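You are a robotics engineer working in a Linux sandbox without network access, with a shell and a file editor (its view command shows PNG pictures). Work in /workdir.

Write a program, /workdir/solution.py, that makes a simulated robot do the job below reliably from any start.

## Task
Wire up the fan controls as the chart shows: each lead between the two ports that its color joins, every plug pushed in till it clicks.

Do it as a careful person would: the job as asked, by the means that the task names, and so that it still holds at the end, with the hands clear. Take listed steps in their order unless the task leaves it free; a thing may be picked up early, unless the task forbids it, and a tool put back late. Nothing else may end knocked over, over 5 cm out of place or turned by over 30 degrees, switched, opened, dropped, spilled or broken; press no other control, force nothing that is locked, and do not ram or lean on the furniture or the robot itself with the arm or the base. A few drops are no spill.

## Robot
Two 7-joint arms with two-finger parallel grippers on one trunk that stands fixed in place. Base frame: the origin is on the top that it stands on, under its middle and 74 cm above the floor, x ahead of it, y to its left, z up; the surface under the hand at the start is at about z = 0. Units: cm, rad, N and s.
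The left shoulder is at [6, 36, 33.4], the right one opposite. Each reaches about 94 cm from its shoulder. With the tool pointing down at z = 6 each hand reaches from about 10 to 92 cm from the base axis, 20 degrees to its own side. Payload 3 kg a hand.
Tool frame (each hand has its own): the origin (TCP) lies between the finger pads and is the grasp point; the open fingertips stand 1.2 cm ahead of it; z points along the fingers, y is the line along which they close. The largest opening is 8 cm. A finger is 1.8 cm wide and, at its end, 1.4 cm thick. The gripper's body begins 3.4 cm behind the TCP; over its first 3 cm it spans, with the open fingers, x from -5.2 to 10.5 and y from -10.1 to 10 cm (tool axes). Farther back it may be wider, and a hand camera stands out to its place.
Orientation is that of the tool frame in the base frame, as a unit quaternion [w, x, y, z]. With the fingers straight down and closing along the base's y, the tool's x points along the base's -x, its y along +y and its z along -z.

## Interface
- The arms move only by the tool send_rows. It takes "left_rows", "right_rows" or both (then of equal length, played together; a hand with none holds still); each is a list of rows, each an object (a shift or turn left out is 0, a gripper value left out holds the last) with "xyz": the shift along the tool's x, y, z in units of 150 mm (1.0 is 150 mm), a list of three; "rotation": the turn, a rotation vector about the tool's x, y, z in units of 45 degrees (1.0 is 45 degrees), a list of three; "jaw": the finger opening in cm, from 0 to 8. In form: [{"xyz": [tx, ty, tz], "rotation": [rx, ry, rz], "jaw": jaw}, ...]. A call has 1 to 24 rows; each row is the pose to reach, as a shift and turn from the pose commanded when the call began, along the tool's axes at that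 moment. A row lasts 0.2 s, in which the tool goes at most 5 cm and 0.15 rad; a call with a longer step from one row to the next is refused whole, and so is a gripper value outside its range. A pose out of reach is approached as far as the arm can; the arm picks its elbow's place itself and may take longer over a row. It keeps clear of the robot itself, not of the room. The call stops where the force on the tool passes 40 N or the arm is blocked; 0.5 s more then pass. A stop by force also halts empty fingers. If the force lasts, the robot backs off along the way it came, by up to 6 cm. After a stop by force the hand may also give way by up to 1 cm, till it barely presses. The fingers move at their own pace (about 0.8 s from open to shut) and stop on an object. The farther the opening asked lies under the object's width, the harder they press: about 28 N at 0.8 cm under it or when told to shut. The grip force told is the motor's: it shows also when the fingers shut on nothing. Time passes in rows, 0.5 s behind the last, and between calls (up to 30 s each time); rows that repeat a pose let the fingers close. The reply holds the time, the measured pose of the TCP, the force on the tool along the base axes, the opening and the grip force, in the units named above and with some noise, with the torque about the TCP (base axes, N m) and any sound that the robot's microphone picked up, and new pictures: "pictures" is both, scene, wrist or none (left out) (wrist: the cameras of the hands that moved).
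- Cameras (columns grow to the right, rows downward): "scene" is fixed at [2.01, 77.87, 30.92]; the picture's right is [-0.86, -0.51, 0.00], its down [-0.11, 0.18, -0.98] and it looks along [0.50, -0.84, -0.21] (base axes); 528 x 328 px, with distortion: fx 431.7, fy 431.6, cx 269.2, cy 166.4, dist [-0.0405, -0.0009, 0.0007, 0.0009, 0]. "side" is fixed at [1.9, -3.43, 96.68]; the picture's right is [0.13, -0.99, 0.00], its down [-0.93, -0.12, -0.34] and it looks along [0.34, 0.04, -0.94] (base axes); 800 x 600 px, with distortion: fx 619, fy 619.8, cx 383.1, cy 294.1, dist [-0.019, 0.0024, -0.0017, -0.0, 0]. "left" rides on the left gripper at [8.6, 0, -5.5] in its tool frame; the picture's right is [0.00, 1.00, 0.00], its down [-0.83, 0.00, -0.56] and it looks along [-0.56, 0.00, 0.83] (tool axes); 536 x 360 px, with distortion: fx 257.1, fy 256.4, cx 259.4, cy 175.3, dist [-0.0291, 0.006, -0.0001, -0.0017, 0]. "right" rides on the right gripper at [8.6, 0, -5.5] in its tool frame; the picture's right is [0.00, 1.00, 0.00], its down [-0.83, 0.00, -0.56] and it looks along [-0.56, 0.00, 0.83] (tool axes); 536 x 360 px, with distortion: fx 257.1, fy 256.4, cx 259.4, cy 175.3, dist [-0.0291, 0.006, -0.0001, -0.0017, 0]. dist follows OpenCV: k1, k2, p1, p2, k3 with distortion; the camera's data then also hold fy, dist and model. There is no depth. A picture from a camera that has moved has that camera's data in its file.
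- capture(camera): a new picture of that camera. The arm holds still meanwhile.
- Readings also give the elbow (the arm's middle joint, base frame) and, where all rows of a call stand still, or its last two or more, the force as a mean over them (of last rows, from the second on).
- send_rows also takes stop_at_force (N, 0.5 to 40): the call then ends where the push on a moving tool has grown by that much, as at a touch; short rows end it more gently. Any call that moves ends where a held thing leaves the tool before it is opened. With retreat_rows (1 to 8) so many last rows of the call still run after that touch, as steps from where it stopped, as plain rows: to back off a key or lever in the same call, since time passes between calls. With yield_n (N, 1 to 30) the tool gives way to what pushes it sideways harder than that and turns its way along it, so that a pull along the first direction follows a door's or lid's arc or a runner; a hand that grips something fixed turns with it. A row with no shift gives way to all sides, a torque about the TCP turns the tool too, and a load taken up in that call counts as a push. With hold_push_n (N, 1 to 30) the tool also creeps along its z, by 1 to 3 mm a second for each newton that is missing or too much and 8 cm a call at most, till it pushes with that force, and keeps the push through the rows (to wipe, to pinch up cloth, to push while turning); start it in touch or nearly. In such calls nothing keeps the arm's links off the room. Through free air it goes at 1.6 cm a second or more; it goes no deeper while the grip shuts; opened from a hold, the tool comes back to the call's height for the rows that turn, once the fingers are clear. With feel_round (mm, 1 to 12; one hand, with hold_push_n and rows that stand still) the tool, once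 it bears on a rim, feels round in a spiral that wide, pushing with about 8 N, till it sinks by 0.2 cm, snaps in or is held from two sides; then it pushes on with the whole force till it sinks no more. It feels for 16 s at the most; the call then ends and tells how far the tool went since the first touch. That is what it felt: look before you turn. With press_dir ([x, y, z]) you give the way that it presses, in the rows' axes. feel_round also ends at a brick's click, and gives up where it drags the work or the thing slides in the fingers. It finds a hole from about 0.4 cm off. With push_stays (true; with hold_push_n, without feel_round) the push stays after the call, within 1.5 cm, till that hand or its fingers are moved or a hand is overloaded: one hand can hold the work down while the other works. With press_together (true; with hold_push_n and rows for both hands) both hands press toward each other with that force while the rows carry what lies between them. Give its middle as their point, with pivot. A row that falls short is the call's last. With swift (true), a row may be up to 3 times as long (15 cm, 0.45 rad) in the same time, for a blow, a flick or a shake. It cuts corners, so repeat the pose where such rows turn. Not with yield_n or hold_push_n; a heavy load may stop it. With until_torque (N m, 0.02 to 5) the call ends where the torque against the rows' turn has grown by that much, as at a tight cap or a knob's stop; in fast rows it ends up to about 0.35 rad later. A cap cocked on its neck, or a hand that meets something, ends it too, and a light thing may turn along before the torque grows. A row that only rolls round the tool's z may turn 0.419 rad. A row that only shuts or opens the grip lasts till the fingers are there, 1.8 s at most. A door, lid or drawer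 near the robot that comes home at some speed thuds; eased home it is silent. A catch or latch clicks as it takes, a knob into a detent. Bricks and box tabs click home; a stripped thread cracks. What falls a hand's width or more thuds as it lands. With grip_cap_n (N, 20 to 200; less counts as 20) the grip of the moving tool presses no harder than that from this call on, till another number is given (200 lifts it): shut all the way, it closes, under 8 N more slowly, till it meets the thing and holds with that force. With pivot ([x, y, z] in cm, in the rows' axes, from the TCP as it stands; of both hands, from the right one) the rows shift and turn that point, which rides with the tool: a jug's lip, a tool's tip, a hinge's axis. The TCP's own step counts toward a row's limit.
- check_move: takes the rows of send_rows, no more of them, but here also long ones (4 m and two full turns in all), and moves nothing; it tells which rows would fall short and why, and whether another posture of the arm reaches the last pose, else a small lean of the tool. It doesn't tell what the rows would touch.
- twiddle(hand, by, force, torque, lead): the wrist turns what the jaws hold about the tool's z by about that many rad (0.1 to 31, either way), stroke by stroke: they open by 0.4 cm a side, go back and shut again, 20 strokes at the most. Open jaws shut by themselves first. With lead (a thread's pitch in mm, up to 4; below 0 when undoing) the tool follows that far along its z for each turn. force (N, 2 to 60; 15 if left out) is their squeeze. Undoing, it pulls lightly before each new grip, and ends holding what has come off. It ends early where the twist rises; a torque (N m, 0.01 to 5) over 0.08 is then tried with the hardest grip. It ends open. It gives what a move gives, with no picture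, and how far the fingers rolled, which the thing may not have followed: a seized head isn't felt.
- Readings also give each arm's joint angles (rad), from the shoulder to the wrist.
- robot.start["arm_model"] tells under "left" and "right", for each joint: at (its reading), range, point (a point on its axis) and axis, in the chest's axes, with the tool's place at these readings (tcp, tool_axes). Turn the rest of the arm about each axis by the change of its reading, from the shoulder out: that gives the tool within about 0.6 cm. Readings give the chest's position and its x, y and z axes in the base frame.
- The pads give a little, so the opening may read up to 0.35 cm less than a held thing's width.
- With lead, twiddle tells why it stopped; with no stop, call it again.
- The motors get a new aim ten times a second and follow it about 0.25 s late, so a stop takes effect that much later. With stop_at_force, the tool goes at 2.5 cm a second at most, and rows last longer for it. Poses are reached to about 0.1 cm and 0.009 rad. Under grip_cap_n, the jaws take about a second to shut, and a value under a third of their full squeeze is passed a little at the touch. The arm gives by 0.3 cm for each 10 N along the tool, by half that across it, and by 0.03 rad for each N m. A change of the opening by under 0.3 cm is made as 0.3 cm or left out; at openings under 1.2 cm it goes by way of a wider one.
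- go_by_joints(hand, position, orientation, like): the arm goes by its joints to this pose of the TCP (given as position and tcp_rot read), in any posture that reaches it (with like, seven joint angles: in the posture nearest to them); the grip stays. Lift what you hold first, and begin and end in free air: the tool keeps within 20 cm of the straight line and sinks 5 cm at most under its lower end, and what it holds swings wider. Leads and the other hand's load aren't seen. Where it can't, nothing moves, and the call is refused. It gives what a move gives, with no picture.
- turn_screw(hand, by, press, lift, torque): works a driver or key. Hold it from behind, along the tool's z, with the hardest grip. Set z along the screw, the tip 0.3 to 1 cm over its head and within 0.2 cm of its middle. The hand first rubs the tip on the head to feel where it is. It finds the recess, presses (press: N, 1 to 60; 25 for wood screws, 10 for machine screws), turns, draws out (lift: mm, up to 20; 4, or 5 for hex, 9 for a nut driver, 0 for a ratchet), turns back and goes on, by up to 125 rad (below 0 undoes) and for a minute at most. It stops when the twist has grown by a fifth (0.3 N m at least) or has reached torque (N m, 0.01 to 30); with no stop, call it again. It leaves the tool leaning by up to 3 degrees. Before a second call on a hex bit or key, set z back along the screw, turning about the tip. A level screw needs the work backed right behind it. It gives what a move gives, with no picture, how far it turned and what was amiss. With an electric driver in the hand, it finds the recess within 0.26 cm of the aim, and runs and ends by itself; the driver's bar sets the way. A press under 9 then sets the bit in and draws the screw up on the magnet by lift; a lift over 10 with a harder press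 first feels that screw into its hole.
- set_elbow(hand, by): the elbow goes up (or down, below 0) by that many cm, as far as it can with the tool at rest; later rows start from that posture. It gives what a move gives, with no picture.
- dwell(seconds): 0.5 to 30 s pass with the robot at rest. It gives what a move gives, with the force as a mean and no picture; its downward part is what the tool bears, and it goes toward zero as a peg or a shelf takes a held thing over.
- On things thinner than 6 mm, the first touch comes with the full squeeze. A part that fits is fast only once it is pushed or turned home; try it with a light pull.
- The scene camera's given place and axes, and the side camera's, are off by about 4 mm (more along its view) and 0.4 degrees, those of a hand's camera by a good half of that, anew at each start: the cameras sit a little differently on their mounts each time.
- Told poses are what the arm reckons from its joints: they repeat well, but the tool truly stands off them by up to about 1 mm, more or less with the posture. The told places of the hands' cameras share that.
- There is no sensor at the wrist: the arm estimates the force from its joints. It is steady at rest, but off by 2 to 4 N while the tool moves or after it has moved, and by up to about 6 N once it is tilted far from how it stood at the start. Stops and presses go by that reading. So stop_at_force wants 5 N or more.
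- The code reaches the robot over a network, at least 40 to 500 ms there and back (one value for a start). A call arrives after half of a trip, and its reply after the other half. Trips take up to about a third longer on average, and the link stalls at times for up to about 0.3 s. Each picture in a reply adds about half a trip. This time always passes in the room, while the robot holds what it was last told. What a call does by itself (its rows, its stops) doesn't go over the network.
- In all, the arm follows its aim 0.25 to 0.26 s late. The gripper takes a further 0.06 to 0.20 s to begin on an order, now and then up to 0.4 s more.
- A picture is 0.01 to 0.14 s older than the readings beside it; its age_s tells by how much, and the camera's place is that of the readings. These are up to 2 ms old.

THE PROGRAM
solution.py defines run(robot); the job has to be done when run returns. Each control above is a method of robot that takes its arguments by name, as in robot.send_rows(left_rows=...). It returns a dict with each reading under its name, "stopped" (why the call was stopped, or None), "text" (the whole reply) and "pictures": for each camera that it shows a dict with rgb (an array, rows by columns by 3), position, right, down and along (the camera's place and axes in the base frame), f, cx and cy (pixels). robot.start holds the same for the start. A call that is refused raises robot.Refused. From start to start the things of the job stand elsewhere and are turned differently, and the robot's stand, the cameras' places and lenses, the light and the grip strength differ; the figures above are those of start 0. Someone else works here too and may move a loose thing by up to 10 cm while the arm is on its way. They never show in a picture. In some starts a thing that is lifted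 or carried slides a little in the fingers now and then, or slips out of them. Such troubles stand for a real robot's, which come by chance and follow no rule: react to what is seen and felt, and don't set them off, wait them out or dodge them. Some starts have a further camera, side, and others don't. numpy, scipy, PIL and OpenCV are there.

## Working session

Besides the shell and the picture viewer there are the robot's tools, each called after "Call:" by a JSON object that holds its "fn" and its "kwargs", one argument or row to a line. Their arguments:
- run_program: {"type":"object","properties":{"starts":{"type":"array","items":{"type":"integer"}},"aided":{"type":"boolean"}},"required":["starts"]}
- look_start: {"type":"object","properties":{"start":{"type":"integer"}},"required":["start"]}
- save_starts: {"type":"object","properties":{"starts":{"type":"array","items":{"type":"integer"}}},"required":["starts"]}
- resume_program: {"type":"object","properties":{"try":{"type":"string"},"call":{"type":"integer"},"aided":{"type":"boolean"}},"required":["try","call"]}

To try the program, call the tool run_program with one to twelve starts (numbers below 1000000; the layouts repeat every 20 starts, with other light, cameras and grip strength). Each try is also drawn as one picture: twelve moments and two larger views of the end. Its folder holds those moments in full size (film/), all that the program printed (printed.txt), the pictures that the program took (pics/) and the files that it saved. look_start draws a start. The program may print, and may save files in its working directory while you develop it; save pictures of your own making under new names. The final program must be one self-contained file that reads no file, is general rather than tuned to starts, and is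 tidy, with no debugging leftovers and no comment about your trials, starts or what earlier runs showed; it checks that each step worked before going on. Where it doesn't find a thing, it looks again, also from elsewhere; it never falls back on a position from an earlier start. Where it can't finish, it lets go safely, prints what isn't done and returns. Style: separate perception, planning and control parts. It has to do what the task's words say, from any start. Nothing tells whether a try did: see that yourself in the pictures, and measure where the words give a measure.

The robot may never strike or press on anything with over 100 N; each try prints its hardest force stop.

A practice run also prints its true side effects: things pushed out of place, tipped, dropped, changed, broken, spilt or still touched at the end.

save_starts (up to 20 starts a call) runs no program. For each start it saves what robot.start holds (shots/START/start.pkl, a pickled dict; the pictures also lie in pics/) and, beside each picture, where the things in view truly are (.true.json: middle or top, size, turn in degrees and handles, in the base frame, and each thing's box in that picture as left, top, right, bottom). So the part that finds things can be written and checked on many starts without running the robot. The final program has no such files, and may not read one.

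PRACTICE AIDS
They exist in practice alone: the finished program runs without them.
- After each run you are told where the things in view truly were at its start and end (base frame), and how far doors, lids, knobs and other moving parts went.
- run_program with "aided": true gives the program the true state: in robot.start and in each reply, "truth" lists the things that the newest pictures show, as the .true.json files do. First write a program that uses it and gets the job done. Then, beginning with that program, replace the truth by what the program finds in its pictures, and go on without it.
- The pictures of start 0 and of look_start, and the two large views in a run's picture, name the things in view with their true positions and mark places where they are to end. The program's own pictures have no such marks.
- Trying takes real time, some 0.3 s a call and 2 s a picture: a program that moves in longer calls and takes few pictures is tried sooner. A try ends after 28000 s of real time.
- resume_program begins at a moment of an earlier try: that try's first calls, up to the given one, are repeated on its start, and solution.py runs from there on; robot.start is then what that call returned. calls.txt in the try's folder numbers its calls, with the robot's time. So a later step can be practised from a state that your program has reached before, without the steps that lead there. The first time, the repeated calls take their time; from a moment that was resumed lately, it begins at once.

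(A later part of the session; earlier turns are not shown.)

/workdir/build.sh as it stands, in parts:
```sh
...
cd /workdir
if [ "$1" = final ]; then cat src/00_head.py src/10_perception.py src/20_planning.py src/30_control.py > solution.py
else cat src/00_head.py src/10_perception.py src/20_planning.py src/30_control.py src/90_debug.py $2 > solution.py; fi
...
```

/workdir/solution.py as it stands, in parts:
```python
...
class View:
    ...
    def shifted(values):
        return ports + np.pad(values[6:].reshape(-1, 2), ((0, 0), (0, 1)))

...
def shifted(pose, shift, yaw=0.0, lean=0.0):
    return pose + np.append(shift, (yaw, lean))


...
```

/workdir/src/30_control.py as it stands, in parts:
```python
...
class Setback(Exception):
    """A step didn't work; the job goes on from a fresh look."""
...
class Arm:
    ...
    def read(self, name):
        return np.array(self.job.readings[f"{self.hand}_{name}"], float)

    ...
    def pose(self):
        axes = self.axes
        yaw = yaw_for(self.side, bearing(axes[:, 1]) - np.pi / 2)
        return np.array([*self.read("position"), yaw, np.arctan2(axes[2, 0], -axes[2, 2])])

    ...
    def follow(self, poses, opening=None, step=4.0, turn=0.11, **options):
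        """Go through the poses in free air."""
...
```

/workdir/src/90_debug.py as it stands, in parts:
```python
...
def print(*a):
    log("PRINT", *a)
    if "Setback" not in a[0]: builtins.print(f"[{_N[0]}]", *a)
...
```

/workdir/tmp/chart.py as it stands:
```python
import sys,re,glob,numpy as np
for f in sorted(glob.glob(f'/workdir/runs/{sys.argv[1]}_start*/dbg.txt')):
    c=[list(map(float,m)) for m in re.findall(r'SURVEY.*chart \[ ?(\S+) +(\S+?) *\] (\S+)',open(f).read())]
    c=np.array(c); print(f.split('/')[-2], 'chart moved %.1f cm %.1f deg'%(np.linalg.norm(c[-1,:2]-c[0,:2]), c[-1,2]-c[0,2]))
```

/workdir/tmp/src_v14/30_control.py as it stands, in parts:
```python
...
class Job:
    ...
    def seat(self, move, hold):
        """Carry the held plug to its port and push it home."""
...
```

```bash
cd /workdir; sed -n 1700,2110p solution.py
```

```text
    def room(self, arm=None, parked=False):
        """What this arm must keep clear of, the other one being where it is or parked."""
        other = self.other(arm or self.arm)
        joints = other.chain.rest if parked else other.read("joint angles")
        tcp, tool, _, _ = other.chain.forward(joints)
        hand = [np.append(tcp + tool @ point, 7)
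                for point in ((0, -6, -5), (0, 6, -5), (6, 0, -6), (0, 0, -22))]
        balls = [*self.cameras, *other.chain.balls(joints), *hand]
        scene = self.scene
        return Room(balls, scene.ports, scene.chart, scene.filled) if scene else Room(balls)

    def travel(self, goal, opening=None):
        width = opening if opening is not None else float(self.arm.read("width"))
        path, _ = self.arm.mover.route(self.room(), goal, width)
        if path is None:
            raise Setback(f"the {self.arm.hand} arm finds no free way")
        self.arm.follow(path, opening)

    def swing(self, arm, pose, joints):
        """Take the arm to that posture by its joints; if it is held up, go by another way."""
        for attempt in range(2):
            ways = swing_ways(arm.mover, self.room(arm), pose, joints)
            way = max(ways[:attempt + 1], key=len)
            with suppress(Setback, self.robot.Refused):
                for stop in way:
                    arm.swing_to(*stop)
                return
        raise Setback(f"the {arm.hand} arm finds no free way")

    def park(self, arm):
        """Take the arm out of the other's way, into the same posture each time."""
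        self.let_go(arm)
        path, _ = arm.mover.first(self.room(arm), parking_paths(arm.pose), 8)
        with suppress(Setback):
            arm.follow(path or [arm.pose], 8)
        self.swing(arm, park_pose(arm.side), arm.chain.rest)

    def use(self, hand):
        if self.arm.hand != hand:
            self.park(self.arm)
            self.arm = self.arms[hand]

    def views_from(self, poses, opening=8):
        views = []
        for pose in sorted(poses, key=lambda pose: pose[1], reverse=self.arm.pose[1] > 0):
            if self.arm.mover.route(self.room(), pose)[0]:
                self.travel(pose, opening)
                views.append(self.arm.look())
        return views

    def overview(self, thorough=False):
        side = self.arm.side
        views = self.views_from(survey_poses(side) + (search_poses(side) if thorough else []))
        if len(views) < 2:
            raise Setback(f"the {self.arm.hand} arm can't get to where it sees the work")
        return views

    def get_ready(self, hand):
        """Find the ports and the chart, read the chart and get to know both cameras, this hand's first."""
        for arm in self.arms.values():
            self.park(arm)
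            arm.mount = arm.tint = None
        self.arm = self.arms[hand]
        for thorough in (False, True):
            views = self.overview(thorough)
            ports, chart = find_ports(views), find_chart(views)
            if ports is not None and chart is not None:
                break
        else:
            raise Setback("the ports or the chart can't be found")
        self.scene = Scene(ports, (), chart)
        self.learn_camera(views)
        self.scene.wiring = self.read_wiring()
        self.use(self.other(self.arm).hand)
        self.learn_camera(self.overview())

    def learn_camera(self, views):
        arm, scene = self.arm, self.scene
        arm.tint = np.median([view.table_tint for view in views], axis=0)
        views = views + self.views_from(calibration_poses(arm.side, scene.ports))
        arm.mount, scene.ports = calibrate(views, scene.ports)

    def read_wiring(self):
        chart = self.scene.chart
        for back, aside, height, lean in ((9, 0, 38, 0), (14, 3, 38, -8), (6, -3, 42, 5), (18, 0, 34, -18)):
            place = chart.foot + (-back, aside, height)
            for view in self.views_from([pose_with(CAMERA, place, 0, rad(lean))]):
                wiring = read_chart(view, find_chart([view], chart) or chart)
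                if wiring:
                    return wiring
        raise Setback("the chart can't be read")

    def survey(self, thorough=False):
        """Look at the whole work: the chart, the seated plugs and the loose ones."""
        scene = self.scene
        self.park(self.arm)
        views = self.overview(thorough)
        scene.chart = find_chart(views, scene.chart) or find_chart(views) or scene.chart
        for view in views:
            view.hide(scene.chart.corners())
        scene.filled = {port for port in scene.filled
                        if not shows_empty(views, scene.wiring[port], scene.ports[port])}
        scene.views, scene.plugs = views, []
        for colour in COLOURS:
            wanted = len(set(scene.ports_of(colour)) - scene.filled)
            if wanted:
                plugs = find_plugs(views, colour, scene.ports[list(scene.filled)])
                scene.plugs += list(filter(scene.is_plausible, plugs))[:wanted]

    def take(self, plug):
        """Look at the plug from close by and grip it. Returns how it is held."""
        arm, room = self.arm, self.room()
        look, _ = plan_taking(arm.mover, room, plug)
        if look is None:
            raise Setback("the plug is out of reach")
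        self.travel(look, GRIP_OPENING)
        views = [arm.look()] + self.scene.views
        plug = self.refind(views, plug)
        above = shifted(grip_pose(arm.side, plug), 3.5 * Z)
        if not arm.mover.after(room, [above]):
            raise Setback("there is no room over the plug")
        arm.creep([above])
        plug = self.refind([arm.look()] + views, plug)
        grip = grip_pose(arm.side, plug)
        if room.hand_room(grip, GRIP_OPENING)[0] < -0.35:
            raise Setback("there is no room round the plug")
        self.come_down(grip)
        return self.grip(plug)

    def refind(self, views, plug):
        """The plug as the first of the views, a fresh one, and the others show it."""
        found = refit(views, plug)
        if fit_plug(views[:1], found, rounds=(0.0,)).match < 0.55:
            raise Setback("the plug is no longer where it was")
        return found

    def come_down(self, pose):
        self.arm.creep([shifted(pose, 2.2 * Z)])
        self.arm.feel(pose)
        if self.arm.pose[2] > pose[2] + 0.5:
            raise Setback("the fingers came down on something")

    def grip(self, plug):
        width = self.arm.set_jaw(0)
        if not self.arm.holds_plug:
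            raise Setback(f"the fingers shut at {width:.2f} cm, which is not the plug")
        return self.arm.in_hand(plug)

    def grip_seated(self, port, towards):
        """Grip the plug in this port, whose lead runs towards that point. Returns how it is held."""
        plug = self.scene.seated_plug(port)
        path, _ = plan_unplugging(self.arm.mover, self.room().without(port), port, towards)
        if path is None:
            raise Setback("the seated plug is out of reach")
        self.travel(path[0], 2.6)
        self.arm.creep(path[1:], step=1.0)
        return self.grip(plug)

    def unplug(self, move):
        """Pull a seated plug out. Returns how it is held."""
        arm = self.arm
        hold = self.grip_seated(move.port, move.mate)
        free, out = arm.read("force")[2], arm.pose[2] + PIN + 0.4
        while arm.pose[2] < out:
            if arm.nudge(0.2 * Z) or free - arm.read("force")[2] > HARDEST or not arm.holds_plug:
                arm.nudge(EASE * (arm.read("force")[2] - free) * Z)
                raise Setback("the plug doesn't come out")
        self.scene.filled.discard(move.port)
        return hold

    def connect(self, move):
        """Take the plug, carry it to its port and push it home; if that fails, lay it down."""
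        arm = self.arm
        hold = self.unplug(move) if move.kind == "reseat" else self.take(move.plug)
        other_end = move.other_end if move.mate is None else move.mate
        try:
            path, seat = plan_carrying(arm.mover, self.room(), hold, move)
            if path is None:
                raise Setback("the plug can't be brought to its port as it is held")
            for pose in path:
                arm.creep([pose])
                if pose[2] >= HANG_HEIGHT:
                    other_end = move.other_end
            hold = self.look_at_hold(hold, move.port)
            self.push_home(hold, move.port, seat[3])
        except Setback:
            if arm.holds_plug and arm.pose[2] > 2.5:
                self.lay_down(hold, other_end)
            raise
        self.scene.filled.add(move.port)

    def look_at_hold(self, hold, port):
        """See how the plug now sits in the fingers, and where just the port's hole is."""
        arm, ports = self.arm, self.scene.ports
        views = [arm.look()]
        hole = find_hole(views[0], ports[port])
        if hole is not None:
            ports[port] = hole
        arm.creep([shifted(arm.pose, 2.2 * heading(arm.pose[3]) + 0.7 * Z)])
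        hold = find_held(views + [arm.look()], hold)
        if not arm.holds_plug:
            raise Setback("the plug has slipped out")
        return hold

    def push_home(self, hold, port, yaw):
        arm = self.arm
        seat = settle_seat(arm.mover, self.room(), hold, port, yaw)
        if seat is None:
            raise Setback("the plug has turned too far in the fingers")
        ahead, left = heading(seat[3]), heading(seat[3] + np.pi / 2)
        latched = self.latched
        arm.creep([shifted(seat, 5 * Z)])
        for along, aside in SEARCH:
            arm.creep([hover_poses(shifted(seat, along * ahead + aside * left))[1]], step=0.5)
            if self.latched > latched or self.press(seat[2]):
                return
            arm.follow([shifted(arm.pose, 0.6 * Z)])
        raise Setback("the plug didn't click")

    def press(self, home):
        """Push down in small steps till the click, then ease off. False if there is none."""
        arm = self.arm
        free, touch, latched = arm.read("force")[2], None, self.latched
        while self.latched <= latched:
            stopped = arm.nudge(-0.15 * Z)
            height, push = arm.pose[2] - home, arm.read("force")[2] - free
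            beside = touch is not None and push > 9 and height > max(touch - 0.06, 0.4)
            if stopped or beside or push > HARDEST or height < -0.7:
                break
            if touch is None and push > 2.5:
                touch = height
        clicked = self.latched > latched
        if clicked:
            arm.nudge(-0.12 * Z)
        arm.nudge(EASE * max(arm.read("force")[2] - free, 0) * Z)
        return clicked

    def press_again(self):
        """If a plug was heard to come loose but all are in their ports, press them till one clicks."""
        for port in sorted(self.scene.filled):
            if self.latched < len(PORT_NAMES):
                with suppress(Setback):
                    self.grip_seated(port, self.scene.ports[self.scene.partner(port)])
                    self.press(self.arm.pose[2] - 0.3)
                self.park(self.arm)

    def lay_down(self, hold, other_end):
        path = plan_laying_down(self.scene, self.arm.mover, self.room(), hold, other_end)
        if path:
            with suppress(Setback):
                self.arm.creep(path[:-1])
                self.arm.feel(path[-1])

    def sweep(self, move):
        """Push a plug aside with the shut fingertips, or grip it and drag it there."""
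        arm = self.arm
        stroke = stroke_for(arm.side, move.stroke)
        self.travel(shifted(stroke[0], 8 * Z), move.opening)
        plug = self.refind([arm.look()] + self.scene.views, move.plug)
        shift = (plug.centre - move.plug.centre) * (1, 1, 0)
        start = shifted(stroke[0], shift)
        if self.room().hand_room(start, move.opening)[0] < -0.35:
            raise Setback("there is no room round the plug")
        self.come_down(start)
        if move.kind == "push":
            arm.feel(shifted(stroke[1], shift + (arm.pose[2] - start[2]) * Z), step=0.5)
            arm.creep([shifted(arm.pose, 0.5 * unit(stroke[0][:3] - stroke[1][:3]) + 0.3 * Z)])
        elif arm.set_jaw(0) > 0.9:
            with suppress(Setback):
                arm.creep(stroke[1:-1], force=8)
            arm.feel(np.array([*arm.pose[:2], stroke[-1][2], *arm.pose[3:]]))
            arm.set_jaw(min(float(arm.read("width")) + 1.2, 8))

    def free(self, move):
        """Pinch a lead, slide it out of the chart's fold and lay it down before the chart."""
        arm, scene = self.arm, self.scene
        ready, pinching = plan_pinching(arm.mover, self.room(), move)
        self.travel(ready.pose, move.opening)
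        self.swing(arm, ready.pose, ready.joints)
        arm.follow([shifted(pinching.pose, 8 * Z)])
        self.come_down(pinching.pose)
        try:
            if not 0.08 < arm.set_jaw(0) < 0.9:
                raise Setback("the fingers missed the lead")
            plan = plan_freeing(arm.mover, self.room(), scene.chart, move.outward)
            if plan is None:
                raise Setback("there is no room to pull the lead out")
            pull, lay = plan
            scene.caught[move.plug.colour] = move.outward
            with self.chart_held():
                arm.haul(pull)
            if arm.read("width") < 0.08:
                raise Setback("the lead has slipped out")
            del scene.caught[move.plug.colour]
            arm.creep(lay, force=8)
        finally:
            arm.set_jaw(4)

    @contextmanager
    def chart_held(self):
        """The other hand presses on the chart's top edge meanwhile."""
        helper = self.other(self.arm)
        path = plan_steadying(helper.mover, self.room(helper), self.scene.chart)
        if path is None:
            raise Setback("the chart's top edge is out of reach")
        try:
            helper.follow(path[:-1], 0)
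            helper.creep(path[-1:])
            helper.bear_down(25, 2.8)
            yield
        finally:
            helper.nudge(1.5 * Z)
            helper.follow([shifted(helper.pose, 5 * Z)])
            self.park(helper)

    def let_go(self, arm):
        """Open the fingers if they hold something and draw the hand clear; back up where it snags."""
        if 0.2 < arm.read("width") < 1.9:
            arm.set_jaw(2.4)
        start, opening, room = arm.pose, float(arm.read("width")), self.room(arm)
        if start[2] > CLEAR_HEIGHT:
            return
        paths = (retreat_paths(start) if start[4] > rad(45) else []) + rising_paths(start)
        paths = [path for path in paths if arm.mover.after(room, path, opening)] or paths[:1]
        for path in paths[::max(len(paths) // 5, 1)]:
            try:
                return arm.creep(path)
            except Setback:
                arm.feel(np.array([*arm.pose[:2], path[0][2], *arm.pose[3:]]), step=1.0)
        arm.creep(paths[0], force=HARDEST)

    def next_move(self, last_resort):
        arms = {self.arm.hand: (self.arm.mover, self.room())}
        for hand, arm in self.arms.items():
            arms.setdefault(hand, (arm.mover, self.room(arm, parked=True)))
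        return choose_move(self.scene, arms, last_resort)

    def step(self, idle):
        """Look at the work and make one move. idle: how many looks in a row have led to none."""
        self.survey(thorough=idle > 0)
        if not idle and len(self.scene.plugs) < len(self.empty_ports):
            self.survey(thorough=True)
        if not self.empty_ports:
            self.press_again()
        elif move := self.next_move(last_resort=idle > 1):
            self.make(move)
        else:
            self.use(self.other(self.arm).hand)

    def make(self, move):
        actions = {"seat": self.connect, "reseat": self.connect, "push": self.sweep, "drag": self.sweep,
                   "free": self.free}
        self.use(move.hand)
        self.scene.tried.append((move.kind, move.plug.colour, move.plug.centre))
        try:
            actions[move.kind](move)
        finally:
            self.let_go(self.arm)

    @property
    def empty_ports(self):
        filled = self.scene.filled if self.scene else ()
        return [name for port, name in enumerate(PORT_NAMES) if port not in filled]

    @property
    def done(self):
        return not self.empty_ports and self.latched >= len(PORT_NAMES)

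    def attempt(self, action, argument):
        """Whether the action goes through without a setback."""
        try:
            action(argument)
        except (Setback, self.robot.Refused, ValueError) as setback:
            print(f"Setback: {setback}")
            return False
        return True

    def work(self):
        """Make move after move, till a last look finds the job done or no move is left."""
        if not any(self.attempt(self.get_ready, hand) for hand in ("left", "right", "left")):
            return
        idle = 0
        while idle < 4 and len(self.scene.tried) < MOST_MOVES:
            checking, moves = self.done, len(self.scene.tried)
            if self.attempt(self.step, idle) and checking and self.done:
                return
            idle = 0 if len(self.scene.tried) > moves else idle + 1


def run(robot):
    job = Job(robot)
    try:
        job.work()
    except Exception as problem:        # whatever it is, the hands must still let go
        print(f"Stopped: {problem}")
    for arm in (job.arm, job.other(job.arm)):
        try:
            job.park(arm)
        except (Setback, robot.Refused) as problem:
            print(f"The {arm.hand} arm isn't parked: {problem}")
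    if job.empty_ports:
        print("Not plugged in: " + ", ".join(job.empty_ports))
    elif not job.done:
        print("All plugs are in their ports, but one was heard to come loose and didn't click again.")
    else:
        print("All five leads are plugged in.")
```

```bash
cd /workdir; ls; ls tries | tail -30; cat src/90_debug.py | head -120
```

```text
__pycache__
build.sh
dev
pics
runs
shots
solution.py
src
start0
tmp


# ---- development only ----
import pickle, time, traceback, builtins
np.set_printoptions(precision=2, suppress=True, linewidth=220)
_LEAN = [None]; _LOG = open("dbg.txt", "w"); _J = [None]; _N = [0]; _T = [[]]; _VIEWS = []; _PICS = []
def log(*a):
    builtins.print(f"[{_N[0]}]", *a, file=_LOG, flush=True)
def print(*a):
    log("PRINT", *a)
    if "Setback" not in a[0]: builtins.print(f"[{_N[0]}]", *a)
class _Robot:
    def __init__(s, r): s._r = r; s.start = r.start; s.Refused = r.Refused
    def __getattr__(s, n):
        def f(**k):
            _N[0] += 1
            rep = getattr(s._r, n)(**k)
            if n == "capture":
                T = rep.get("truth") or []; _T[0] = T if isinstance(T, list) else T["things"]
            elif rep.get("heard") or rep.get("stopped"):
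                log("   heard", rep.get("heard"), "stopped", (rep.get("stopped") or "")[:150])
            for l in rep["text"].split("\n"):
                if "leant" in l: log("   LEANT", n, l)
                if "hardest press" in l: _LEAN[0] = l
            return rep
        return f
def _true(colour, near):
    T = [t for t in _T[0] if t["name"] == colour + " plug"]
    return min(T, key=lambda t: np.linalg.norm(t["centre"] - near)) if T else None
def _ps(p): return f"{p.colour} {p.centre} yaw {np.degrees(bearing(p.axis)):.0f} dip {np.degrees(np.arcsin(-p.axis[2])):.0f} m {p.match:.2f}"
def _err(p):
    t = _true(p.colour, p.centre)
    return "" if t is None else f" err {p.centre - t['centre']} true dip {90 - t.get('tilt', 0):.0f}"
def _wrap(cls, name, after=None, before=None):
    old = getattr(cls, name)
    def new(self, *a, **k):
        if before: before(self, *a, **k)
        t = time.process_time(); r = old(self, *a, **k)
        if after: after(self, r, time.process_time() - t, *a, **k)
        return r
    setattr(cls, name, new)
_init = View.__init__
def _vinit(self, picture, *a, **k):
    _init(self, picture, *a, **k); self.call = _N[0]
    _PICS.append(dict(call=_N[0], pic={q: v for q, v in picture.items() if q != "rgb"}, args=a, truth=_T[0], hand=_J[0].arm.hand, mount=_J[0].arm.mount))
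View.__init__ = _vinit
def _survey(j, r, t, *a, **k):
    log(f"SURVEY {j.arm.hand} t={j.readings['time']:.0f} cpu {t:.1f} filled {sorted(j.scene.filled)} chart {j.scene.chart.foot[:2]} {np.degrees(j.scene.chart.yaw):.1f} views {[v.call for v in j.scene.views]}")
    for p in j.scene.plugs:
        if not any(o.colour == p.colour and np.linalg.norm(o.centre - p.centre) < 0.6 for o in _VIEWS): log("   ", _ps(p))
    _VIEWS[:] = j.scene.plugs
    log("    seated:", [(t["name"][:3], t["centre"], t.get("tilt")) for t in _T[0] if "plug" in t["name"] and t["centre"][2] > 4.3 and str(t["centre"]) not in _SEEN and not _SEEN.add(str(t["centre"]))])
    want = 10 - len(j.scene.filled)
    if len(j.scene.plugs) != want: log("    MISSING", want - len(j.scene.plugs))
    s = j.scene; _STATES.append(dict(call=_N[0], ports=s.ports, wiring=s.wiring, chart=(s.chart.foot, s.chart.yaw), filled=set(s.filled), plugs=[(p.colour, p.centre, p.axis, p.match) for p in s.plugs], views=[v.call for v in s.views], setbacks=list(s.tried), hand=j.arm.hand, readings={k: v for k, v in j.readings.items() if k.startswith(("left", "right"))}))
_STATES = []; _SEEN = set()
_wrap(Job, "survey", _survey)
_wrap(Job, "next_move", lambda j, m, t, **k: log(f"MOVE cpu {t:.1f}", None if m is None else f"{m.hand} cost {m.cost:.1f} {_ps(m.plug)} -> " + (f"{m.kind} {m.stroke[-1][:2] - m.stroke[0][:2]} {np.degrees(m.stroke[0][3:])} open {m.opening:.1f}" if m.stroke else f"port {m.port} {m.kind} end {m.other_end} mate {m.mate}")))
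_wrap(Job, "refind", lambda j, p, t, *a: log("   refind", _ps(p), _err(p)))
def _hold(j, h, t, h0, port):
    a = j.arm; w = Plug(h.colour, a.read("position") + a.axes @ h.centre, a.axes @ h.axis); T = _true(h.colour, w.centre)
    log(f"   hold {h.centre} th {np.degrees(h.slant):.0f} m {h.match:.2f} prior {h0.centre[::2]} {np.degrees(h0.slant):.0f} w {a.read('width')} yl {np.degrees(a.pose[3:]).round()}", f"true {(T['centre'] - a.pose[:3]) @ a.axes} tilt {T.get('tilt', 0)}" if T else "")
_wrap(Job, "look_at_hold", _hold)
_send = Arm.send
def _send2(a, rows, **k):
    f = a.read("force"); r = _send(a, rows, **k)
    if r: log(f"   stop at {a.pose[:3]} {np.degrees(a.pose[3:]).round()} force {f} -> {a.read('force')} guard {k.get('stop_at_force')}")
    return r
Arm.send = _send2
_S = []
def _sent(a, r, t, rows, **k):
    if _S: _S.append((a.pose[2] - _S[0], a.read("force")[2]))
def _pressed(j, r, t, home):
    log(f"   press {r} at {j.arm.pose[:2]} grip {j.arm.read('gripper_force')}:", " ".join(f"{h:.2f}/{f:.0f}" for h, f in _S[1:])); _S.clear()
_wrap(Job, "press", _pressed, lambda j, home: _S.__setitem__(slice(None), [home]))
_wrap(Arm, "send", _sent)
_fh = find_hole
def find_hole(view, near):
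    r = _fh(view, near); log("   hole", r if r is None else f"{r[:2]} shift {(r - near)[:2]}"); return r
_wrap(Job, "learn_camera", lambda j, r, t, v: log("camera", j.arm.hand, j.arm.mount[:3], np.degrees(j.arm.mount[3:]), j.scene.ports[[0, 8, 9], :2].ravel()))
_H = []
_wrap(Arm, "send", lambda a, r, t, *x, **k: _H.append(int(np.linalg.norm(a.read("force")))))
_haul = Arm.haul
def _haul2(a, poses):
    _H.clear(); o = a.job.other(a); log("   haul", a.pose[:2], [p[:3] for p in poses], "helper", o.read("force"), "w", a.read("width"))
    try: _haul(a, poses)
    finally: log("   hauled to", a.pose[:3], "helper", o.read("force"), "w", a.read("width"), *_H)
Arm.haul = _haul2
_sw = swing_ways
def swing_ways(*a):
    w = _sw(*a)
    if len(w[0]) > 1: log("   swing via", w[0][0][0], "from", a[0].joints)
    return w
_wrap(Job, "__init__", lambda j, r, t, robot: _J.__setitem__(0, j))
_run = run
def run(robot):
    t = time.time()
    try: _run(_Robot(robot))
    except Exception:
        log(traceback.format_exc()); builtins.print(traceback.format_exc()[-700:])
    j = _J[0]
    pickle.dump(dict(pics=_PICS, states=_STATES, start={k: v if k != "pictures" else {n: dict(position=p["position"]) for n, p in v.items()} for k, v in robot.start.items()}), open("dbg.pkl", "wb"))
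    if _T[0]: log("END", [(t["name"][:3], t["centre"]) for t in _T[0] if "plug" in t["name"]])
    builtins.print(f"real {time.time() - t:.0f} s, cpu {time.process_time():.0f} s", _LEAN[0] or "")ls: cannot access 'tries': No such file or directory
```

```bash
cd /workdir; ls runs | tail -8; ls runs/034* | head -20; d=$(ls -d runs/034*/*60* | head -1); echo $d; grep -n -B12 -A22 "press False" $d/dbg.txt | head -120 | cut -c1-420
```

```text
034_start57
034_start60
034_start62
034_start67
034_start80
034_start81
034_start82
034_start91
runs/034_start47:
calls.txt
dbg.pkl
dbg.txt
film
film.png
pics
printed.txt
solution.py

runs/034_start56:
calls.txt
dbg.pkl
dbg.txt
film
film.png
pics
printed.txt
solution.py

ls: cannot access 'runs/034*/*60*': No such file or directory
grep: /dbg.txt: No such file or directory
```

```bash
cd /workdir; d=runs/034_start60; grep -n -B12 -A22 "press False" $d/dbg.txt | head -120 | cut -c1-420
```

```text
41-[137]    hole [25.99 26.43] shift [-0.08  0.04]
42-[139]    hold [-0.4  -0.07  1.09] th 75 m 0.64 prior [-0.4  1.1] 72 w 1.17 yl [ 0. 72.] 
43-[151]    heard snap stopped 
44-[153]    press True at [27.03 26.5 ] grip 24.7: 1.14/-2 1.07/-2 0.92/0 0.78/2 0.73/3 0.68/5 0.60/7 0.57/8 0.41/8 0.19/9 0.14/11 0.14/5
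45-[163] SURVEY right t=407 cpu 3.9 filled [0, 3, 4] chart [53.89 10.96] -1.2 views [159, 161, 163]
46-[163]     red [44.21  8.9   1.05] yaw -24 dip 19 m 0.90
47-[163]     seated: []
48-[163] MOVE cpu 7.1 left cost -7.8 red [44.21  8.9   1.05] yaw -24 dip 19 m 0.90 -> port 1 seat end [25.99 26.43  7.  ] mate None
49-[167]    refind red [44.18  8.96  1.02] yaw -24 dip 18 m 0.88 
50-[169]    refind red [44.18  8.98  1.02] yaw -24 dip 18 m 0.88 
51-[177]    hole [25.96 17.57] shift [-0.11  0.16]
52-[179]    hold [-0.05  0.04  0.87] th 84 m 0.82 prior [-0.33  0.99] 72 w 1.17 yl [-0. 72.] 
53:[198]    press False at [26.63 17.53] grip 25.1: 1.16/1 1.06/3 0.98/4 0.91/8 0.90/16 0.84/18 0.78/23 0.68/25 0.52/26 0.35/25 0.23/26 0.05/25 -0.10/24 -0.25/24 -0.41/25 -0.41/34 -0.40/9
54:[218]    press False at [26.72 17.51] grip 24.9: 1.24/0 1.08/1 0.98/1 0.74/1 0.64/0 0.46/0 0.33/0 0.12/0 0.02/-0 -0.08/2 -0.20/5 -0.26/9 -0.32/13 -0.37/17 -0.37/21 -0.38/30 -0.38/34 -0.37/9
55:[237]    press False at [26.47 17.55] grip 25.4: 1.16/-1 1.00/-1 0.82/-0 0.73/-1 0.51/-0 0.41/-0 0.24/-0 0.06/-0 -0.00/4 -0.00/8 -0.01/16 -0.01/20 -0.21/21 -0.40/20 -0.40/25 -0.41/33 -0.39/8
56:[256]    press False at [26.58 17.75] grip 24.9: 1.18/-1 1.00/-1 0.84/-0 0.68/-0 0.55/-0 0.39/-0 0.21/-0 0.05/0 -0.04/0 -0.22/0 -0.37/2 -0.37/10 -0.37/14 -0.38/22 -0.38/26 -0.39/34 -0.37/5
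57:[275]    press False at [26.59 17.3 ] grip 25.4: 1.13/-0 0.95/-0 0.83/0 0.69/0 0.50/0 0.33/1 0.24/1 -0.00/1 -0.08/1 -0.24/1 -0.37/3 -0.37/10 -0.38/14 -0.38/22 -0.38/26 -0.39/34 -0.37/10
58:[294]    press False at [27.01 17.54] grip 24.8: 1.11/-0 1.00/-0 0.82/-0 0.66/-0 0.51/0 0.39/-0 0.23/0 0.08/-0 -0.09/-0 -0.21/0 -0.39/3 -0.40/9 -0.40/13 -0.40/21 -0.41/26 -0.41/34 -0.40/8
59-[313]    heard None stopped stopped in row 2 (left hand): the force on the tool passed its limit at 40 N (the readings are from after the stop); the commanded pose is now the mea
60-[313]    stop at [26.15 17.5   4.52] [-0. 79.] force [ 0.2  0.8 30.6] -> [ 0.6 -1.2  2.5] guard None
61:[314]    press False at [26.16 17.5 ] grip 24.7: 1.23/-1 1.02/0 0.94/0 0.72/1 0.58/1 0.43/1 0.26/1 0.10/1 -0.00/1 -0.18/0 -0.34/1 -0.37/4 -0.37/14 -0.37/18 -0.39/26 -0.39/31 -0.39/2 -0.39/1
62-[320] PRINT Setback: the plug didn't click
63-[328] SURVEY left t=631 cpu 4.3 filled [0, 3, 4] chart [53.89 11.13] -1.5 views [324, 326, 328]
64-[328]     red [43.23 10.89  1.01] yaw -19 dip 5 m 0.88
65-[328]     seated: []
66-[328] MOVE cpu 6.3 left cost -7.6 red [43.23 10.89  1.01] yaw -19 dip 5 m 0.88 -> port 1 seat end [25.99 26.43  7.  ] mate None
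67-[330]    refind red [43.2  10.88  0.85] yaw -19 dip 9 m 0.88 
68-[332]    refind red [43.2  10.88  0.85] yaw -18 dip 9 m 0.89 
69-[340]    hole [25.97 17.56] shift [ 0.01 -0.01]
70-[342]    hold [-0.42  0.04  0.72] th 78 m 0.79 prior [-0.34  0.98] 72 w 1.2 yl [-0. 72.] 
71-[353]    heard snap stopped 
72-[355]    press True at [26.62 17.52] grip 24.8: 1.07/0 1.00/1 0.87/4 0.77/5 0.65/8 0.60/12 0.55/15 0.47/19 0.18/15 0.12/15 0.12/5
73-[365] SURVEY left t=709 cpu 3.2 filled [0, 1, 3, 4] chart [53.89 10.88] -2.1 views [361, 363, 365]
74-[365]     seated: []
75-[365] MOVE cpu 3.4 right cost 5.0 yellow [45.03 18.66  0.57] yaw 87 dip -7 m 0.86 -> port 8 seat end [44.29 -8.12  0.65] mate [ 43.98 -17.55   0.56]
76-[370]    refind yellow [45.01 18.57  0.65] yaw 86 dip -0 m 0.85 
77-[372]    refind yellow [45.   18.51  0.65] yaw 86 dip 0 m 0.84 
78-[385]    hole [ 26.05 -24.57] shift [-0.04 -0.06]
79-[387]    hold [-0.37 -0.09  1.11] th 74 m 0.80 prior [-0.37  1.09] 72 w 1.17 yl [30. 72.] 
80-[398]    heard snap stopped 
81-[400]    press True at [ 26.83 -24.01] grip 24.9: 1.15/-1 1.02/1 0.87/3 0.78/4 0.70/6 0.59/9 0.53/12 0.32/9 0.17/9 0.13/12 0.14/5
82-[410] SURVEY right t=827 cpu 4.9 filled [0, 1, 3, 4, 8] chart [53.89 10.96] -1.1 views [406, 408, 410]
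83-[410]     yellow [40.83 -9.35  0.59] yaw 33 dip 2 m 0.83
```

```bash
cd /workdir; grep -h "press True" runs/027_*/dbg.txt runs/034_*/dbg.txt | sed 's/.*: //' | awk '{print $(NF-3), $(NF-2), $(NF-1)}' | awk '{split($2,a,"/"); print a[1], a[2], $0}' | sort -n | head -30; echo; grep -c "press False" runs/027_*/dbg.txt runs/034_*/dbg.txt
```

```text
-0.12 16 0.05/18 -0.12/16 -0.13/18
-0.05 14 0.04/13 -0.05/14 -0.09/17
-0.02 14 0.11/14 -0.02/14 -0.08/16
-0.02 18 0.15/16 -0.02/18 -0.02/22
-0.02 23 0.25/26 -0.02/23 -0.02/26
-0.01 12 0.20/12 -0.01/12 -0.01/14
-0.01 7 0.18/7 -0.01/7 -0.04/11
-0.01 9 0.11/8 -0.01/9 -0.05/12
-0.00 17 0.21/18 -0.00/17 -0.00/24
-0.00 8 0.21/7 -0.00/8 -0.00/11
0.00 19 0.18/18 0.00/19 -0.02/25
0.03 12 0.19/11 0.03/12 0.01/18
0.03 14 0.21/14 0.03/14 -0.02/16
0.03 16 0.23/16 0.03/16 0.03/18
0.03 9 0.14/8 0.03/9 -0.03/14
0.04 13 0.20/12 0.04/13 0.04/16
0.04 14 0.21/14 0.04/14 0.05/17
0.04 15 0.13/15 0.04/15 -0.01/16
0.05 14 0.19/14 0.05/14 -0.04/16
0.06 13 0.24/12 0.06/13 0.06/18
0.06 14 0.20/13 0.06/14 0.05/17
0.06 15 0.19/16 0.06/15 0.01/18
0.06 20 0.19/19 0.06/20 -0.05/21
0.07 13 0.23/13 0.07/13 0.05/17
0.07 13 0.27/14 0.07/13 0.04/16
0.07 14 0.29/14 0.07/14 0.07/19
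0.07 15 0.19/15 0.07/15 0.04/19
0.07 17 0.20/16 0.07/17 0.03/20
0.07 17 0.24/17 0.07/17 0.02/19
0.08 10 0.24/9 0.08/10 0.00/10

runs/027_start40/dbg.txt:0
runs/027_start41/dbg.txt:0
runs/027_start42/dbg.txt:0
runs/027_start44/dbg.txt:0
runs/027_start48/dbg.txt:0
runs/027_start49/dbg.txt:0
runs/027_start50/dbg.txt:1
runs/027_start51/dbg.txt:0
runs/027_start53/dbg.txt:0
runs/027_start54/dbg.txt:1
runs/027_start55/dbg.txt:0
runs/027_start59/dbg.txt:0
runs/034_start47/dbg.txt:0
runs/034_start56/dbg.txt:0
runs/034_start57/dbg.txt:0
runs/034_start60/dbg.txt:7
runs/034_start62/dbg.txt:0
runs/034_start67/dbg.txt:0
runs/034_start80/dbg.txt:0
runs/034_start81/dbg.txt:0
runs/034_start82/dbg.txt:0
runs/034_start91/dbg.txt:0
```

```bash
cd /workdir; cat > tmp/pressstat.py <<'E'
import glob,re
import numpy as np
rows=[]
for f in sorted(glob.glob('runs/0[23]*/dbg.txt')):
    for l in open(f):
        m=re.search(r'press (True|False) at .* grip ([\d.]+): (.*)',l)
        if m:
            s=np.array([[float(x) for x in t.split('/')] for t in m.group(3).split()])
            rows.append((f.split('/')[1],m.group(1)=='True',s,m.group(3)))
print(len(rows), sum(r[1] for r in rows))
print('false ones:')
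for r in rows:
    if not r[1] and 'start60' not in r[0]: print(r[0], r[3])
print('true with high force early (h>0.7, f>11):')
for r in rows:
    s=r[2]
    if r[1] and ((s[:,0]>0.72)&(s[:,1]-s[0,1]>12)).any(): print(r[0], r[3])
print('lowest click heights', sorted(round(r[2][-3,0],2) for r in rows if r[1])[:15])
E
python tmp/pressstat.py | cut -c1-260
```

```text
453 438
false ones:
025_start25 1.15/-3 1.04/-2 0.88/0 0.81/2 0.73/6 0.68/7 0.58/10 0.49/14 0.46/16 0.42/21 0.37/26 0.33/30 0.17/34 0.20/6
025_start25 1.45/-3 1.28/-3 1.19/-4 1.00/-3 0.94/-2 0.94/6 0.93/14 0.94/1
025_start26 1.18/2 1.17/10 1.17/15 1.16/6
025_start29 1.18/-5 1.03/-1 0.93/1 0.91/4 0.87/10 0.85/12 0.71/14 0.67/20 0.60/23 0.52/25 0.35/26 0.30/31 0.30/4
027_start50 1.12/0 1.06/5 1.06/10 1.05/5
027_start54 1.22/1 0.98/1 0.90/1 0.77/2 0.68/3 0.57/4 0.54/10 0.54/14 0.54/8
029_start50 0.30/5 0.29/8 0.29/13 0.30/16 0.30/22 0.30/24 0.29/27 0.28/33 0.29/16
029_start50 0.29/8 0.29/12 0.29/18 0.29/21 0.27/27 0.19/29 0.10/29 -0.04/30 -0.19/30 -0.29/30 -0.56/27 -0.57/32 -0.57/35 -0.56/16
true with high force early (h>0.7, f>11):
022_start0 1.17/4 1.04/6 0.97/8 0.88/10 0.84/12 0.75/17 0.66/19 0.40/16 0.27/16 0.27/7
022_start13 1.23/-0 1.08/1 0.97/4 0.94/5 0.86/8 0.78/9 0.75/13 0.65/16 0.60/18 0.59/20 0.28/17 0.19/19 0.19/10
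022_start2 1.15/1 1.08/4 0.98/5 0.87/8 0.83/12 0.75/14 0.70/17 0.64/20 0.41/16 0.28/17 0.20/18 0.21/10
022_start4 1.15/3 1.08/7 1.06/8 0.92/11 0.89/13 0.85/14 0.80/17 0.74/19 0.70/23 0.44/19 0.31/20 0.31/13
027_start54 1.19/-3 1.08/-1 0.94/2 0.87/4 0.79/6 0.74/10 0.66/12 0.60/16 0.32/11 0.25/12 0.25/3
027_start55 1.17/1 1.06/4 0.95/6 0.88/8 0.78/12 0.73/15 0.68/18 0.60/23 0.35/18 0.21/18 0.20/23 0.21/7
034_start57 1.13/3 1.10/5 1.02/8 0.91/11 0.86/14 0.80/16 0.72/20 0.56/21 0.40/20 0.39/22 0.39/11
034_start57 1.23/0 1.10/3 1.02/5 0.91/8 0.86/11 0.75/14 0.59/14 0.44/15 0.33/15 0.34/4
lowest click heights [np.float64(-0.21), np.float64(-0.12), np.float64(-0.07), np.float64(-0.05), np.float64(-0.05), np.float64(-0.03), np.float64(-0.02), np.float64(-0.02), np.float64(-0.02), np.float64(-0.02), np.float64(-0.02), np.float64(-0.02), np.float64
```

```bash
cd /workdir; grep -n -E "SURVEY|MOVE|haul|Setback" runs/034_start80/dbg.txt | cut -c1-330 | head -50; python tmp/chart.py 034; python tmp/chart.py 027
```

```text
3:[38] SURVEY right t=70 cpu 3.8 filled [] chart [54.   11.01] -1.4 views [34, 36, 38]
15:[38] MOVE cpu 11.7 right cost 2.5 blue [35.45 23.03  0.53] yaw 87 dip 6 m 0.86 -> port 3 seat end [47.39 -4.79  0.65] mate [ 33.08 -13.16   0.52]
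22:[80] SURVEY right t=199 cpu 4.0 filled [3] chart [54.   11.01] -1.4 views [76, 78, 80]
25:[80] MOVE cpu 10.6 right cost -6.4 blue [46.18 -4.78  0.67] yaw -13 dip 3 m 0.85 -> port 4 seat end [26.11  7.43  7.  ] mate None
32:[117] SURVEY right t=284 cpu 3.4 filled [3, 4] chart [54.   11.01] -1.5 views [113, 115, 117]
34:[117] MOVE cpu 20.0 left cost 5.4 red [ 42.11 -10.46   0.68] yaw -94 dip -2 m 0.91 -> port 0 seat end [44.43 10.04  0.65] mate [45.29 25.56  0.7 ]
41:[162] SURVEY left t=422 cpu 5.0 filled [0, 3, 4] chart [53.74 10.76] -1.9 views [158, 160, 162]
45:[162] MOVE cpu 5.7 left cost -7.7 red [43.89  9.08  1.11] yaw -21 dip 21 m 0.84 -> port 1 seat end [25.9  26.46  7.  ] mate None
52:[200] SURVEY left t=506 cpu 4.5 filled [0, 1, 3, 4] chart [53.74 11.  ] -1.5 views [196, 198, 200]
54:[200] MOVE cpu 4.1 right cost 4.9 yellow [44.95 18.78  0.53] yaw 87 dip 1 m 0.89 -> port 8 seat end [44.31 -8.05  0.65] mate [ 43.84 -17.36   0.72]
61:[244] SURVEY right t=627 cpu 3.9 filled [0, 1, 3, 4, 8] chart [53.97 11.  ] -1.6 views [240, 242, 244]
64:[244] MOVE cpu 6.0 right cost -7.7 yellow [40.97 -9.07  0.61] yaw 33 dip 3 m 0.82 -> port 7 seat end [ 26.02 -24.56   7.  ] mate None
73:[283] SURVEY right t=709 cpu 3.1 filled [0, 1, 3, 4, 7, 8] chart [53.97 11.  ] -1.6 views [279, 281, 283]
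75:[283] MOVE cpu 3.4 left cost 2.6 green [ 39.04 -19.7    0.62] yaw -88 dip 4 m 0.90 -> port 6 seat end [42.52  7.72  0.65] mate [37.55 16.58  0.59]
82:[329] SURVEY left t=832 cpu 2.0 filled [0, 1, 3, 4, 6, 7, 8] chart [53.74 10.84] -1.2 views [325, 327, 329]
86:[329] MOVE cpu 2.2 right cost -7.8 green [41.73  7.73  0.55] yaw 31 dip -0 m 0.91 -> port 9 seat end [ 25.9 -10.5   7. ] mate None
93:[369] SURVEY right t=920 cpu 2.8 filled [0, 1, 3, 4, 6, 7, 8, 9] chart [53.97 11.08] -1.7 views [365, 367, 369]
96:[369] MOVE cpu 1.0 right cost 15.4 black [48.94 17.91  0.59] yaw 100 dip 1 m 0.84 -> free [0. 0.] [-11.69  -7.  ] open 5.2
97:[389]    haul [51.01  4.24] [array([51.  ,  4.23,  1.74]), array([ 49.52, -14.3 ,   1.74]), array([ 51.63, -17.36,   1.74]), array([ 51.11, -34.86,   1.74]), array([ 47.85, -26.76,  30.74])] helper [-1.   3.3 29.4] w 0.25
98:[423]    hauled to [ 51.58 -23.09   1.75] helper [  2.8 -11.   29.3] w 0.18 1 3 2 4 3 3 2 1 2 3 3 4 7 13 16 21 23 29 28 31 26 27 25 12 24 30 29 32 25 28 28 33 12 5
99:[429] PRINT Setback: the lead is stuck
100:[437] SURVEY right t=1027 cpu 3.0 filled [0, 1, 3, 4, 6, 7, 8, 9] chart [54.59  7.83] 3.7 views [433, 435, 437]
104:[437] MOVE cpu 1.4 right cost 15.5 black [ 40.65 -15.81   0.5 ] yaw 131 dip 3 m 0.77 -> free [0. 0.] [38.72  0.  ] open 2.5
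105:[457]    haul [ 53.36 -15.97] [array([ 53.35, -15.97,   1.57]), array([ 50.14, -17.9 ,   1.57]), array([ 52.25, -20.76,   1.57]), array([ 51.73, -38.25,   1.57]), array([ 48.47, -30.48,  30.57])] helper [-2.4  3.4 30.5] w 0.25
106:[524]    hauled to [ 48.41 -30.27  30.79] helper [ 3.4  0.6 28.4] w 0.25 3 8 11 12 8 13 13 14 16 17 15 13 17 17 15 18 20 19 21 28 2 2 2 2 3 4 3 2 2 2 2 1 2 3 1 3 1 1 2 3 2 2 2 1 3 1 2 2 2 1 2 2 1 1 1 0 1 1 2 2 2 1 1 1 2 1 1
107:[540] SURVEY right t=1196 cpu 2.3 filled [0, 1, 3, 4, 6, 7, 8, 9] chart [54.76  7.12] 3.7 views [536, 538, 540]
111:[540] MOVE cpu 2.9 left cost 5.2 black [40.59  2.65  0.53] yaw -82 dip -4 m 0.82 -> port 2 seat end [44.4  -3.94  0.65] mate [51.15  7.29  0.53]
118:[584] SURVEY left t=1313 cpu 3.6 filled [0, 1, 2, 3, 4, 6, 7, 8, 9] chart [54.47  7.12] 3.6 views [580, 582, 584]
121:[584] MOVE cpu 2.1 left cost -6.0 black [38.99 -2.06  0.43] yaw -45 dip -1 m 0.85 -> port 5 seat end [25.91 12.48  7.  ] mate None
128:[623] SURVEY left t=1391 cpu 0.4 filled [0, 1, 2, 3, 4, 5, 6, 7, 8, 9] chart [54.59  7.12] 3.6 views [619, 621, 623]
034_start47 chart moved 0.6 cm 0.2 deg
034_start56 chart moved 0.1 cm 0.3 deg
034_start57 chart moved 0.2 cm -0.2 deg
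034_start60 chart moved 2.1 cm 4.3 deg
034_start62 chart moved 1.9 cm 4.3 deg
034_start67 chart moved 0.0 cm -0.1 deg
034_start80 chart moved 3.9 cm 5.0 deg
034_start81 chart moved 0.9 cm 0.1 deg
034_start82 chart moved 1.9 cm 4.4 deg
034_start91 chart moved 0.8 cm 1.7 deg
027_start40 chart moved 2.0 cm 4.0 deg
027_start41 chart moved 1.4 cm 4.2 deg
027_start42 chart moved 1.3 cm 4.3 deg
027_start44 chart moved 0.0 cm 0.1 deg
027_start48 chart moved 0.0 cm 0.0 deg
027_start49 chart moved 0.1 cm -0.1 deg
027_start50 chart moved 0.0 cm 0.3 deg
027_start51 chart moved 0.6 cm 1.4 deg
027_start53 chart moved 0.0 cm -0.1 deg
027_start54 chart moved 0.0 cm -0.2 deg
027_start55 chart moved 0.1 cm 0.4 deg
027_start59 chart moved 0.1 cm 0.3 deg
```

```bash
cd /workdir; cp -r src tmp/src_v22; cp solution.py tmp/final_v22.py; python - <<'E'
p='src/30_control.py'
s=open(p).read()
old='''                return
            arm.follow([shifted(arm.pose, 0.6 * Z)])
        raise Setback("the plug didn't click")
'''
new='''                return
            too_deep = arm.pose[2] < seat[2] - 0.25
            arm.follow([shifted(arm.pose, 0.6 * Z)])
            if too_deep:
                raise Setback("the plug has given way in the fingers")
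        raise Setback("the plug didn't click")
'''
assert s.count(old)==1
open(p,'w').write(s.replace(old,new))
E
./build.sh; awk 'length>110' src/[0-3]*.py | head; python -c "import solution" && rm -f dbg.txt
```

```text
2212 solution.py
```

Call:
{"fn": "run_program", "kwargs": {
  "starts": [60,100,101],
  "aided": false
}}

```text
start 60: the program ran to its end; ended at 1373 s after 626 calls; force stops 0; side effects: none; picture: runs/035_start60/film.png
truly, at the start (base frame, cm): blue lead middle [34.1, 5.0, 0.3]; blue plug middle [35.3, 23.1, 0.6], turned 176.0 degrees; blue plug middle [33.0, -13.2, 0.6], turned -3.0 degrees; green lead middle [38.2, -1.2, 0.3]; green plug middle [37.4, 17.0, 0.6], turned -178.0 degrees; green plug middle [39.0, -19.4, 0.6], turned 3.0 degrees; red lead middle [43.5, 7.7, 0.3]; red plug middle [45.1, 25.8, 0.6], turned 174.0 degrees; red plug middle [42.0, -10.5, 0.6], turned -4.0 degrees; yellow lead middle [44.5, 0.3, 0.3]; yellow plug middle [45.1, 18.4, 0.6], turned 177.0 degrees; yellow plug middle [44.1, -17.9, 0.6], turned -1.0 degrees; black lead middle [53.2, 0.5, 0.4]; black plug middle [48.8, 17.9, 0.6], turned -169.0 degrees; black plug middle [57.7, -16.8, 0.7], turned 1.0 degrees; wiring chart middle [63.4, 10.7, 13.3], turned -92.0 degrees
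truly, at the end (base frame, cm): blue lead middle [21.4, 2.4, 12.1]; blue plug middle [26.0, 7.5, 4.8], turned -161.0 degrees; blue plug middle [26.0, -0.5, 4.7], turned -27.0 degrees; green lead middle [32.2, -16.0, 7.2]; green plug middle [38.8, -26.5, 4.8], turned -139.0 degrees; green plug middle [26.0, -10.5, 4.7], turned -16.0 degrees; red lead middle [20.8, 21.9, 11.0]; red plug middle [26.0, 26.5, 4.7], turned 170.0 degrees; red plug middle [25.9, 17.5, 4.8], turned -48.0 degrees; yellow lead middle [20.9, -21.4, 6.8]; yellow plug middle [26.0, -24.5, 4.7], turned -158.0 degrees; yellow plug middle [26.0, -15.5, 4.7], turned 122.0 degrees; black lead middle [27.2, 4.2, 8.3]; black plug middle [26.0, 12.5, 4.8], turned 56.0 degrees; black plug middle [26.1, -5.5, 4.7], turned -62.0 degrees
[626] All five leads are plugged in.
real 1590 s, cpu 104 s

start 100: the program ran to its end; ended at 1285 s after 588 calls; force stops 0; side effects: none; picture: runs/035_start100/film.png
truly, at the start (base frame, cm): blue lead middle [34.1, 5.0, 0.3]; blue plug middle [35.3, 23.1, 0.6], turned 176.0 degrees; blue plug middle [33.0, -13.2, 0.6], turned -3.0 degrees; green lead middle [38.2, -1.2, 0.3]; green plug middle [37.4, 16.9, 0.6], turned -178.0 degrees; green plug middle [39.0, -19.4, 0.6], turned 3.0 degrees; red lead middle [43.5, 7.6, 0.3]; red plug middle [45.1, 25.7, 0.6], turned 174.0 degrees; red plug middle [42.0, -10.5, 0.6], turned -4.0 degrees; yellow lead middle [44.5, 0.3, 0.3]; yellow plug middle [45.1, 18.4, 0.6], turned 177.0 degrees; yellow plug middle [44.1, -17.9, 0.6], turned -1.0 degrees; black lead middle [53.2, 0.5, 0.4]; black plug middle [48.8, 17.9, 0.6], turned -169.0 degrees; black plug middle [57.7, -16.8, 0.7], turned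 1.0 degrees; wiring chart middle [63.4, 10.6, 13.3], turned -92.0 degrees
truly, at the end (base frame, cm): blue lead middle [20.5, 1.9, 10.4]; blue plug middle [26.0, 7.5, 4.7], turned -157.0 degrees; blue plug middle [26.0, -0.5, 4.7], turned -25.0 degrees; green lead middle [32.0, -16.1, 7.1]; green plug middle [38.8, -26.5, 4.7], turned -146.0 degrees; green plug middle [26.0, -10.5, 4.7], turned -14.0 degrees; red lead middle [21.0, 21.7, 11.1]; red plug middle [26.0, 26.5, 4.7], turned 174.0 degrees; red plug middle [26.0, 17.5, 4.7], turned -85.0 degrees; yellow lead middle [20.8, -21.4, 6.6]; yellow plug middle [26.0, -24.5, 4.7], turned -151.0 degrees; yellow plug middle [26.0, -15.5, 4.7], turned 114.0 degrees; black lead middle [26.7, 5.0, 8.8]; black plug middle [26.0, -5.5, 4.7], turned -52.0 degrees; black plug middle [26.0, 12.5, 4.7], turned -134.0 degrees
[588] All five leads are plugged in.
real 1530 s, cpu 106 s

start 101: the program ran to its end; ended at 1474 s after 627 calls; force stops 0; side effects: none; picture: runs/035_start101/film.png
truly, at the start (base frame, cm): blue lead middle [40.0, -6.1, 0.3]; blue plug middle [34.6, 11.1, 0.6], turned -168.0 degrees; blue plug middle [46.2, -23.1, 0.6], turned 18.0 degrees; green lead middle [36.8, 8.8, 0.3]; green plug middle [34.6, 26.9, 0.6], turned -173.0 degrees; green plug middle [39.2, -9.2, 0.7], turned -3.0 degrees; red lead middle [41.2, -0.4, 0.4]; red plug middle [42.5, 17.7, 0.6], turned 176.0 degrees; red plug middle [40.6, -18.6, 0.6], turned -4.0 degrees; yellow lead middle [42.4, 5.7, 0.4]; yellow plug middle [39.9, 23.6, 0.6], turned -178.0 degrees; yellow plug middle [44.9, -12.2, 0.6], turned 4.0 degrees; black lead middle [52.4, -9.7, 0.4]; black plug middle [49.0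, 8.1, 0.7], turned 10.0 degrees; black plug middle [55.3, -27.4, 0.6], turned -177.0 degrees; wiring chart middle [62.3, 4.7, 13.3], turned -88.0 degrees
truly, at the end (base frame, cm): blue lead middle [21.0, 3.1, 11.4]; blue plug middle [26.0, 7.5, 4.7], turned -175.0 degrees; blue plug middle [26.0, -0.5, 4.7], turned -14.0 degrees; green lead middle [29.5, -19.3, 11.9]; green plug middle [38.8, -26.5, 4.7], turned 172.0 degrees; green plug middle [26.0, -10.5, 4.7], turned 45.0 degrees; red lead middle [21.7, 24.1, 12.2]; red plug middle [26.0, 26.5, 4.7], turned -115.0 degrees; red plug middle [26.0, 17.5, 4.8], turned -53.0 degrees; yellow lead middle [21.1, -21.0, 6.0]; yellow plug middle [26.0, -24.5, 4.7], turned -156.0 degrees; yellow plug middle [26.0, -15.5, 4.7], turned 120.0 degrees; black lead middle [25.6, 4.1, 9.6]; black plug middle [26.0, 12.5, 4.7], turned 81.0 degrees; black plug middle [26.0, -5.5, 4.7], turned -64.0 degrees
[627] All five leads are plugged in.
real 1659 s, cpu 137 s
```

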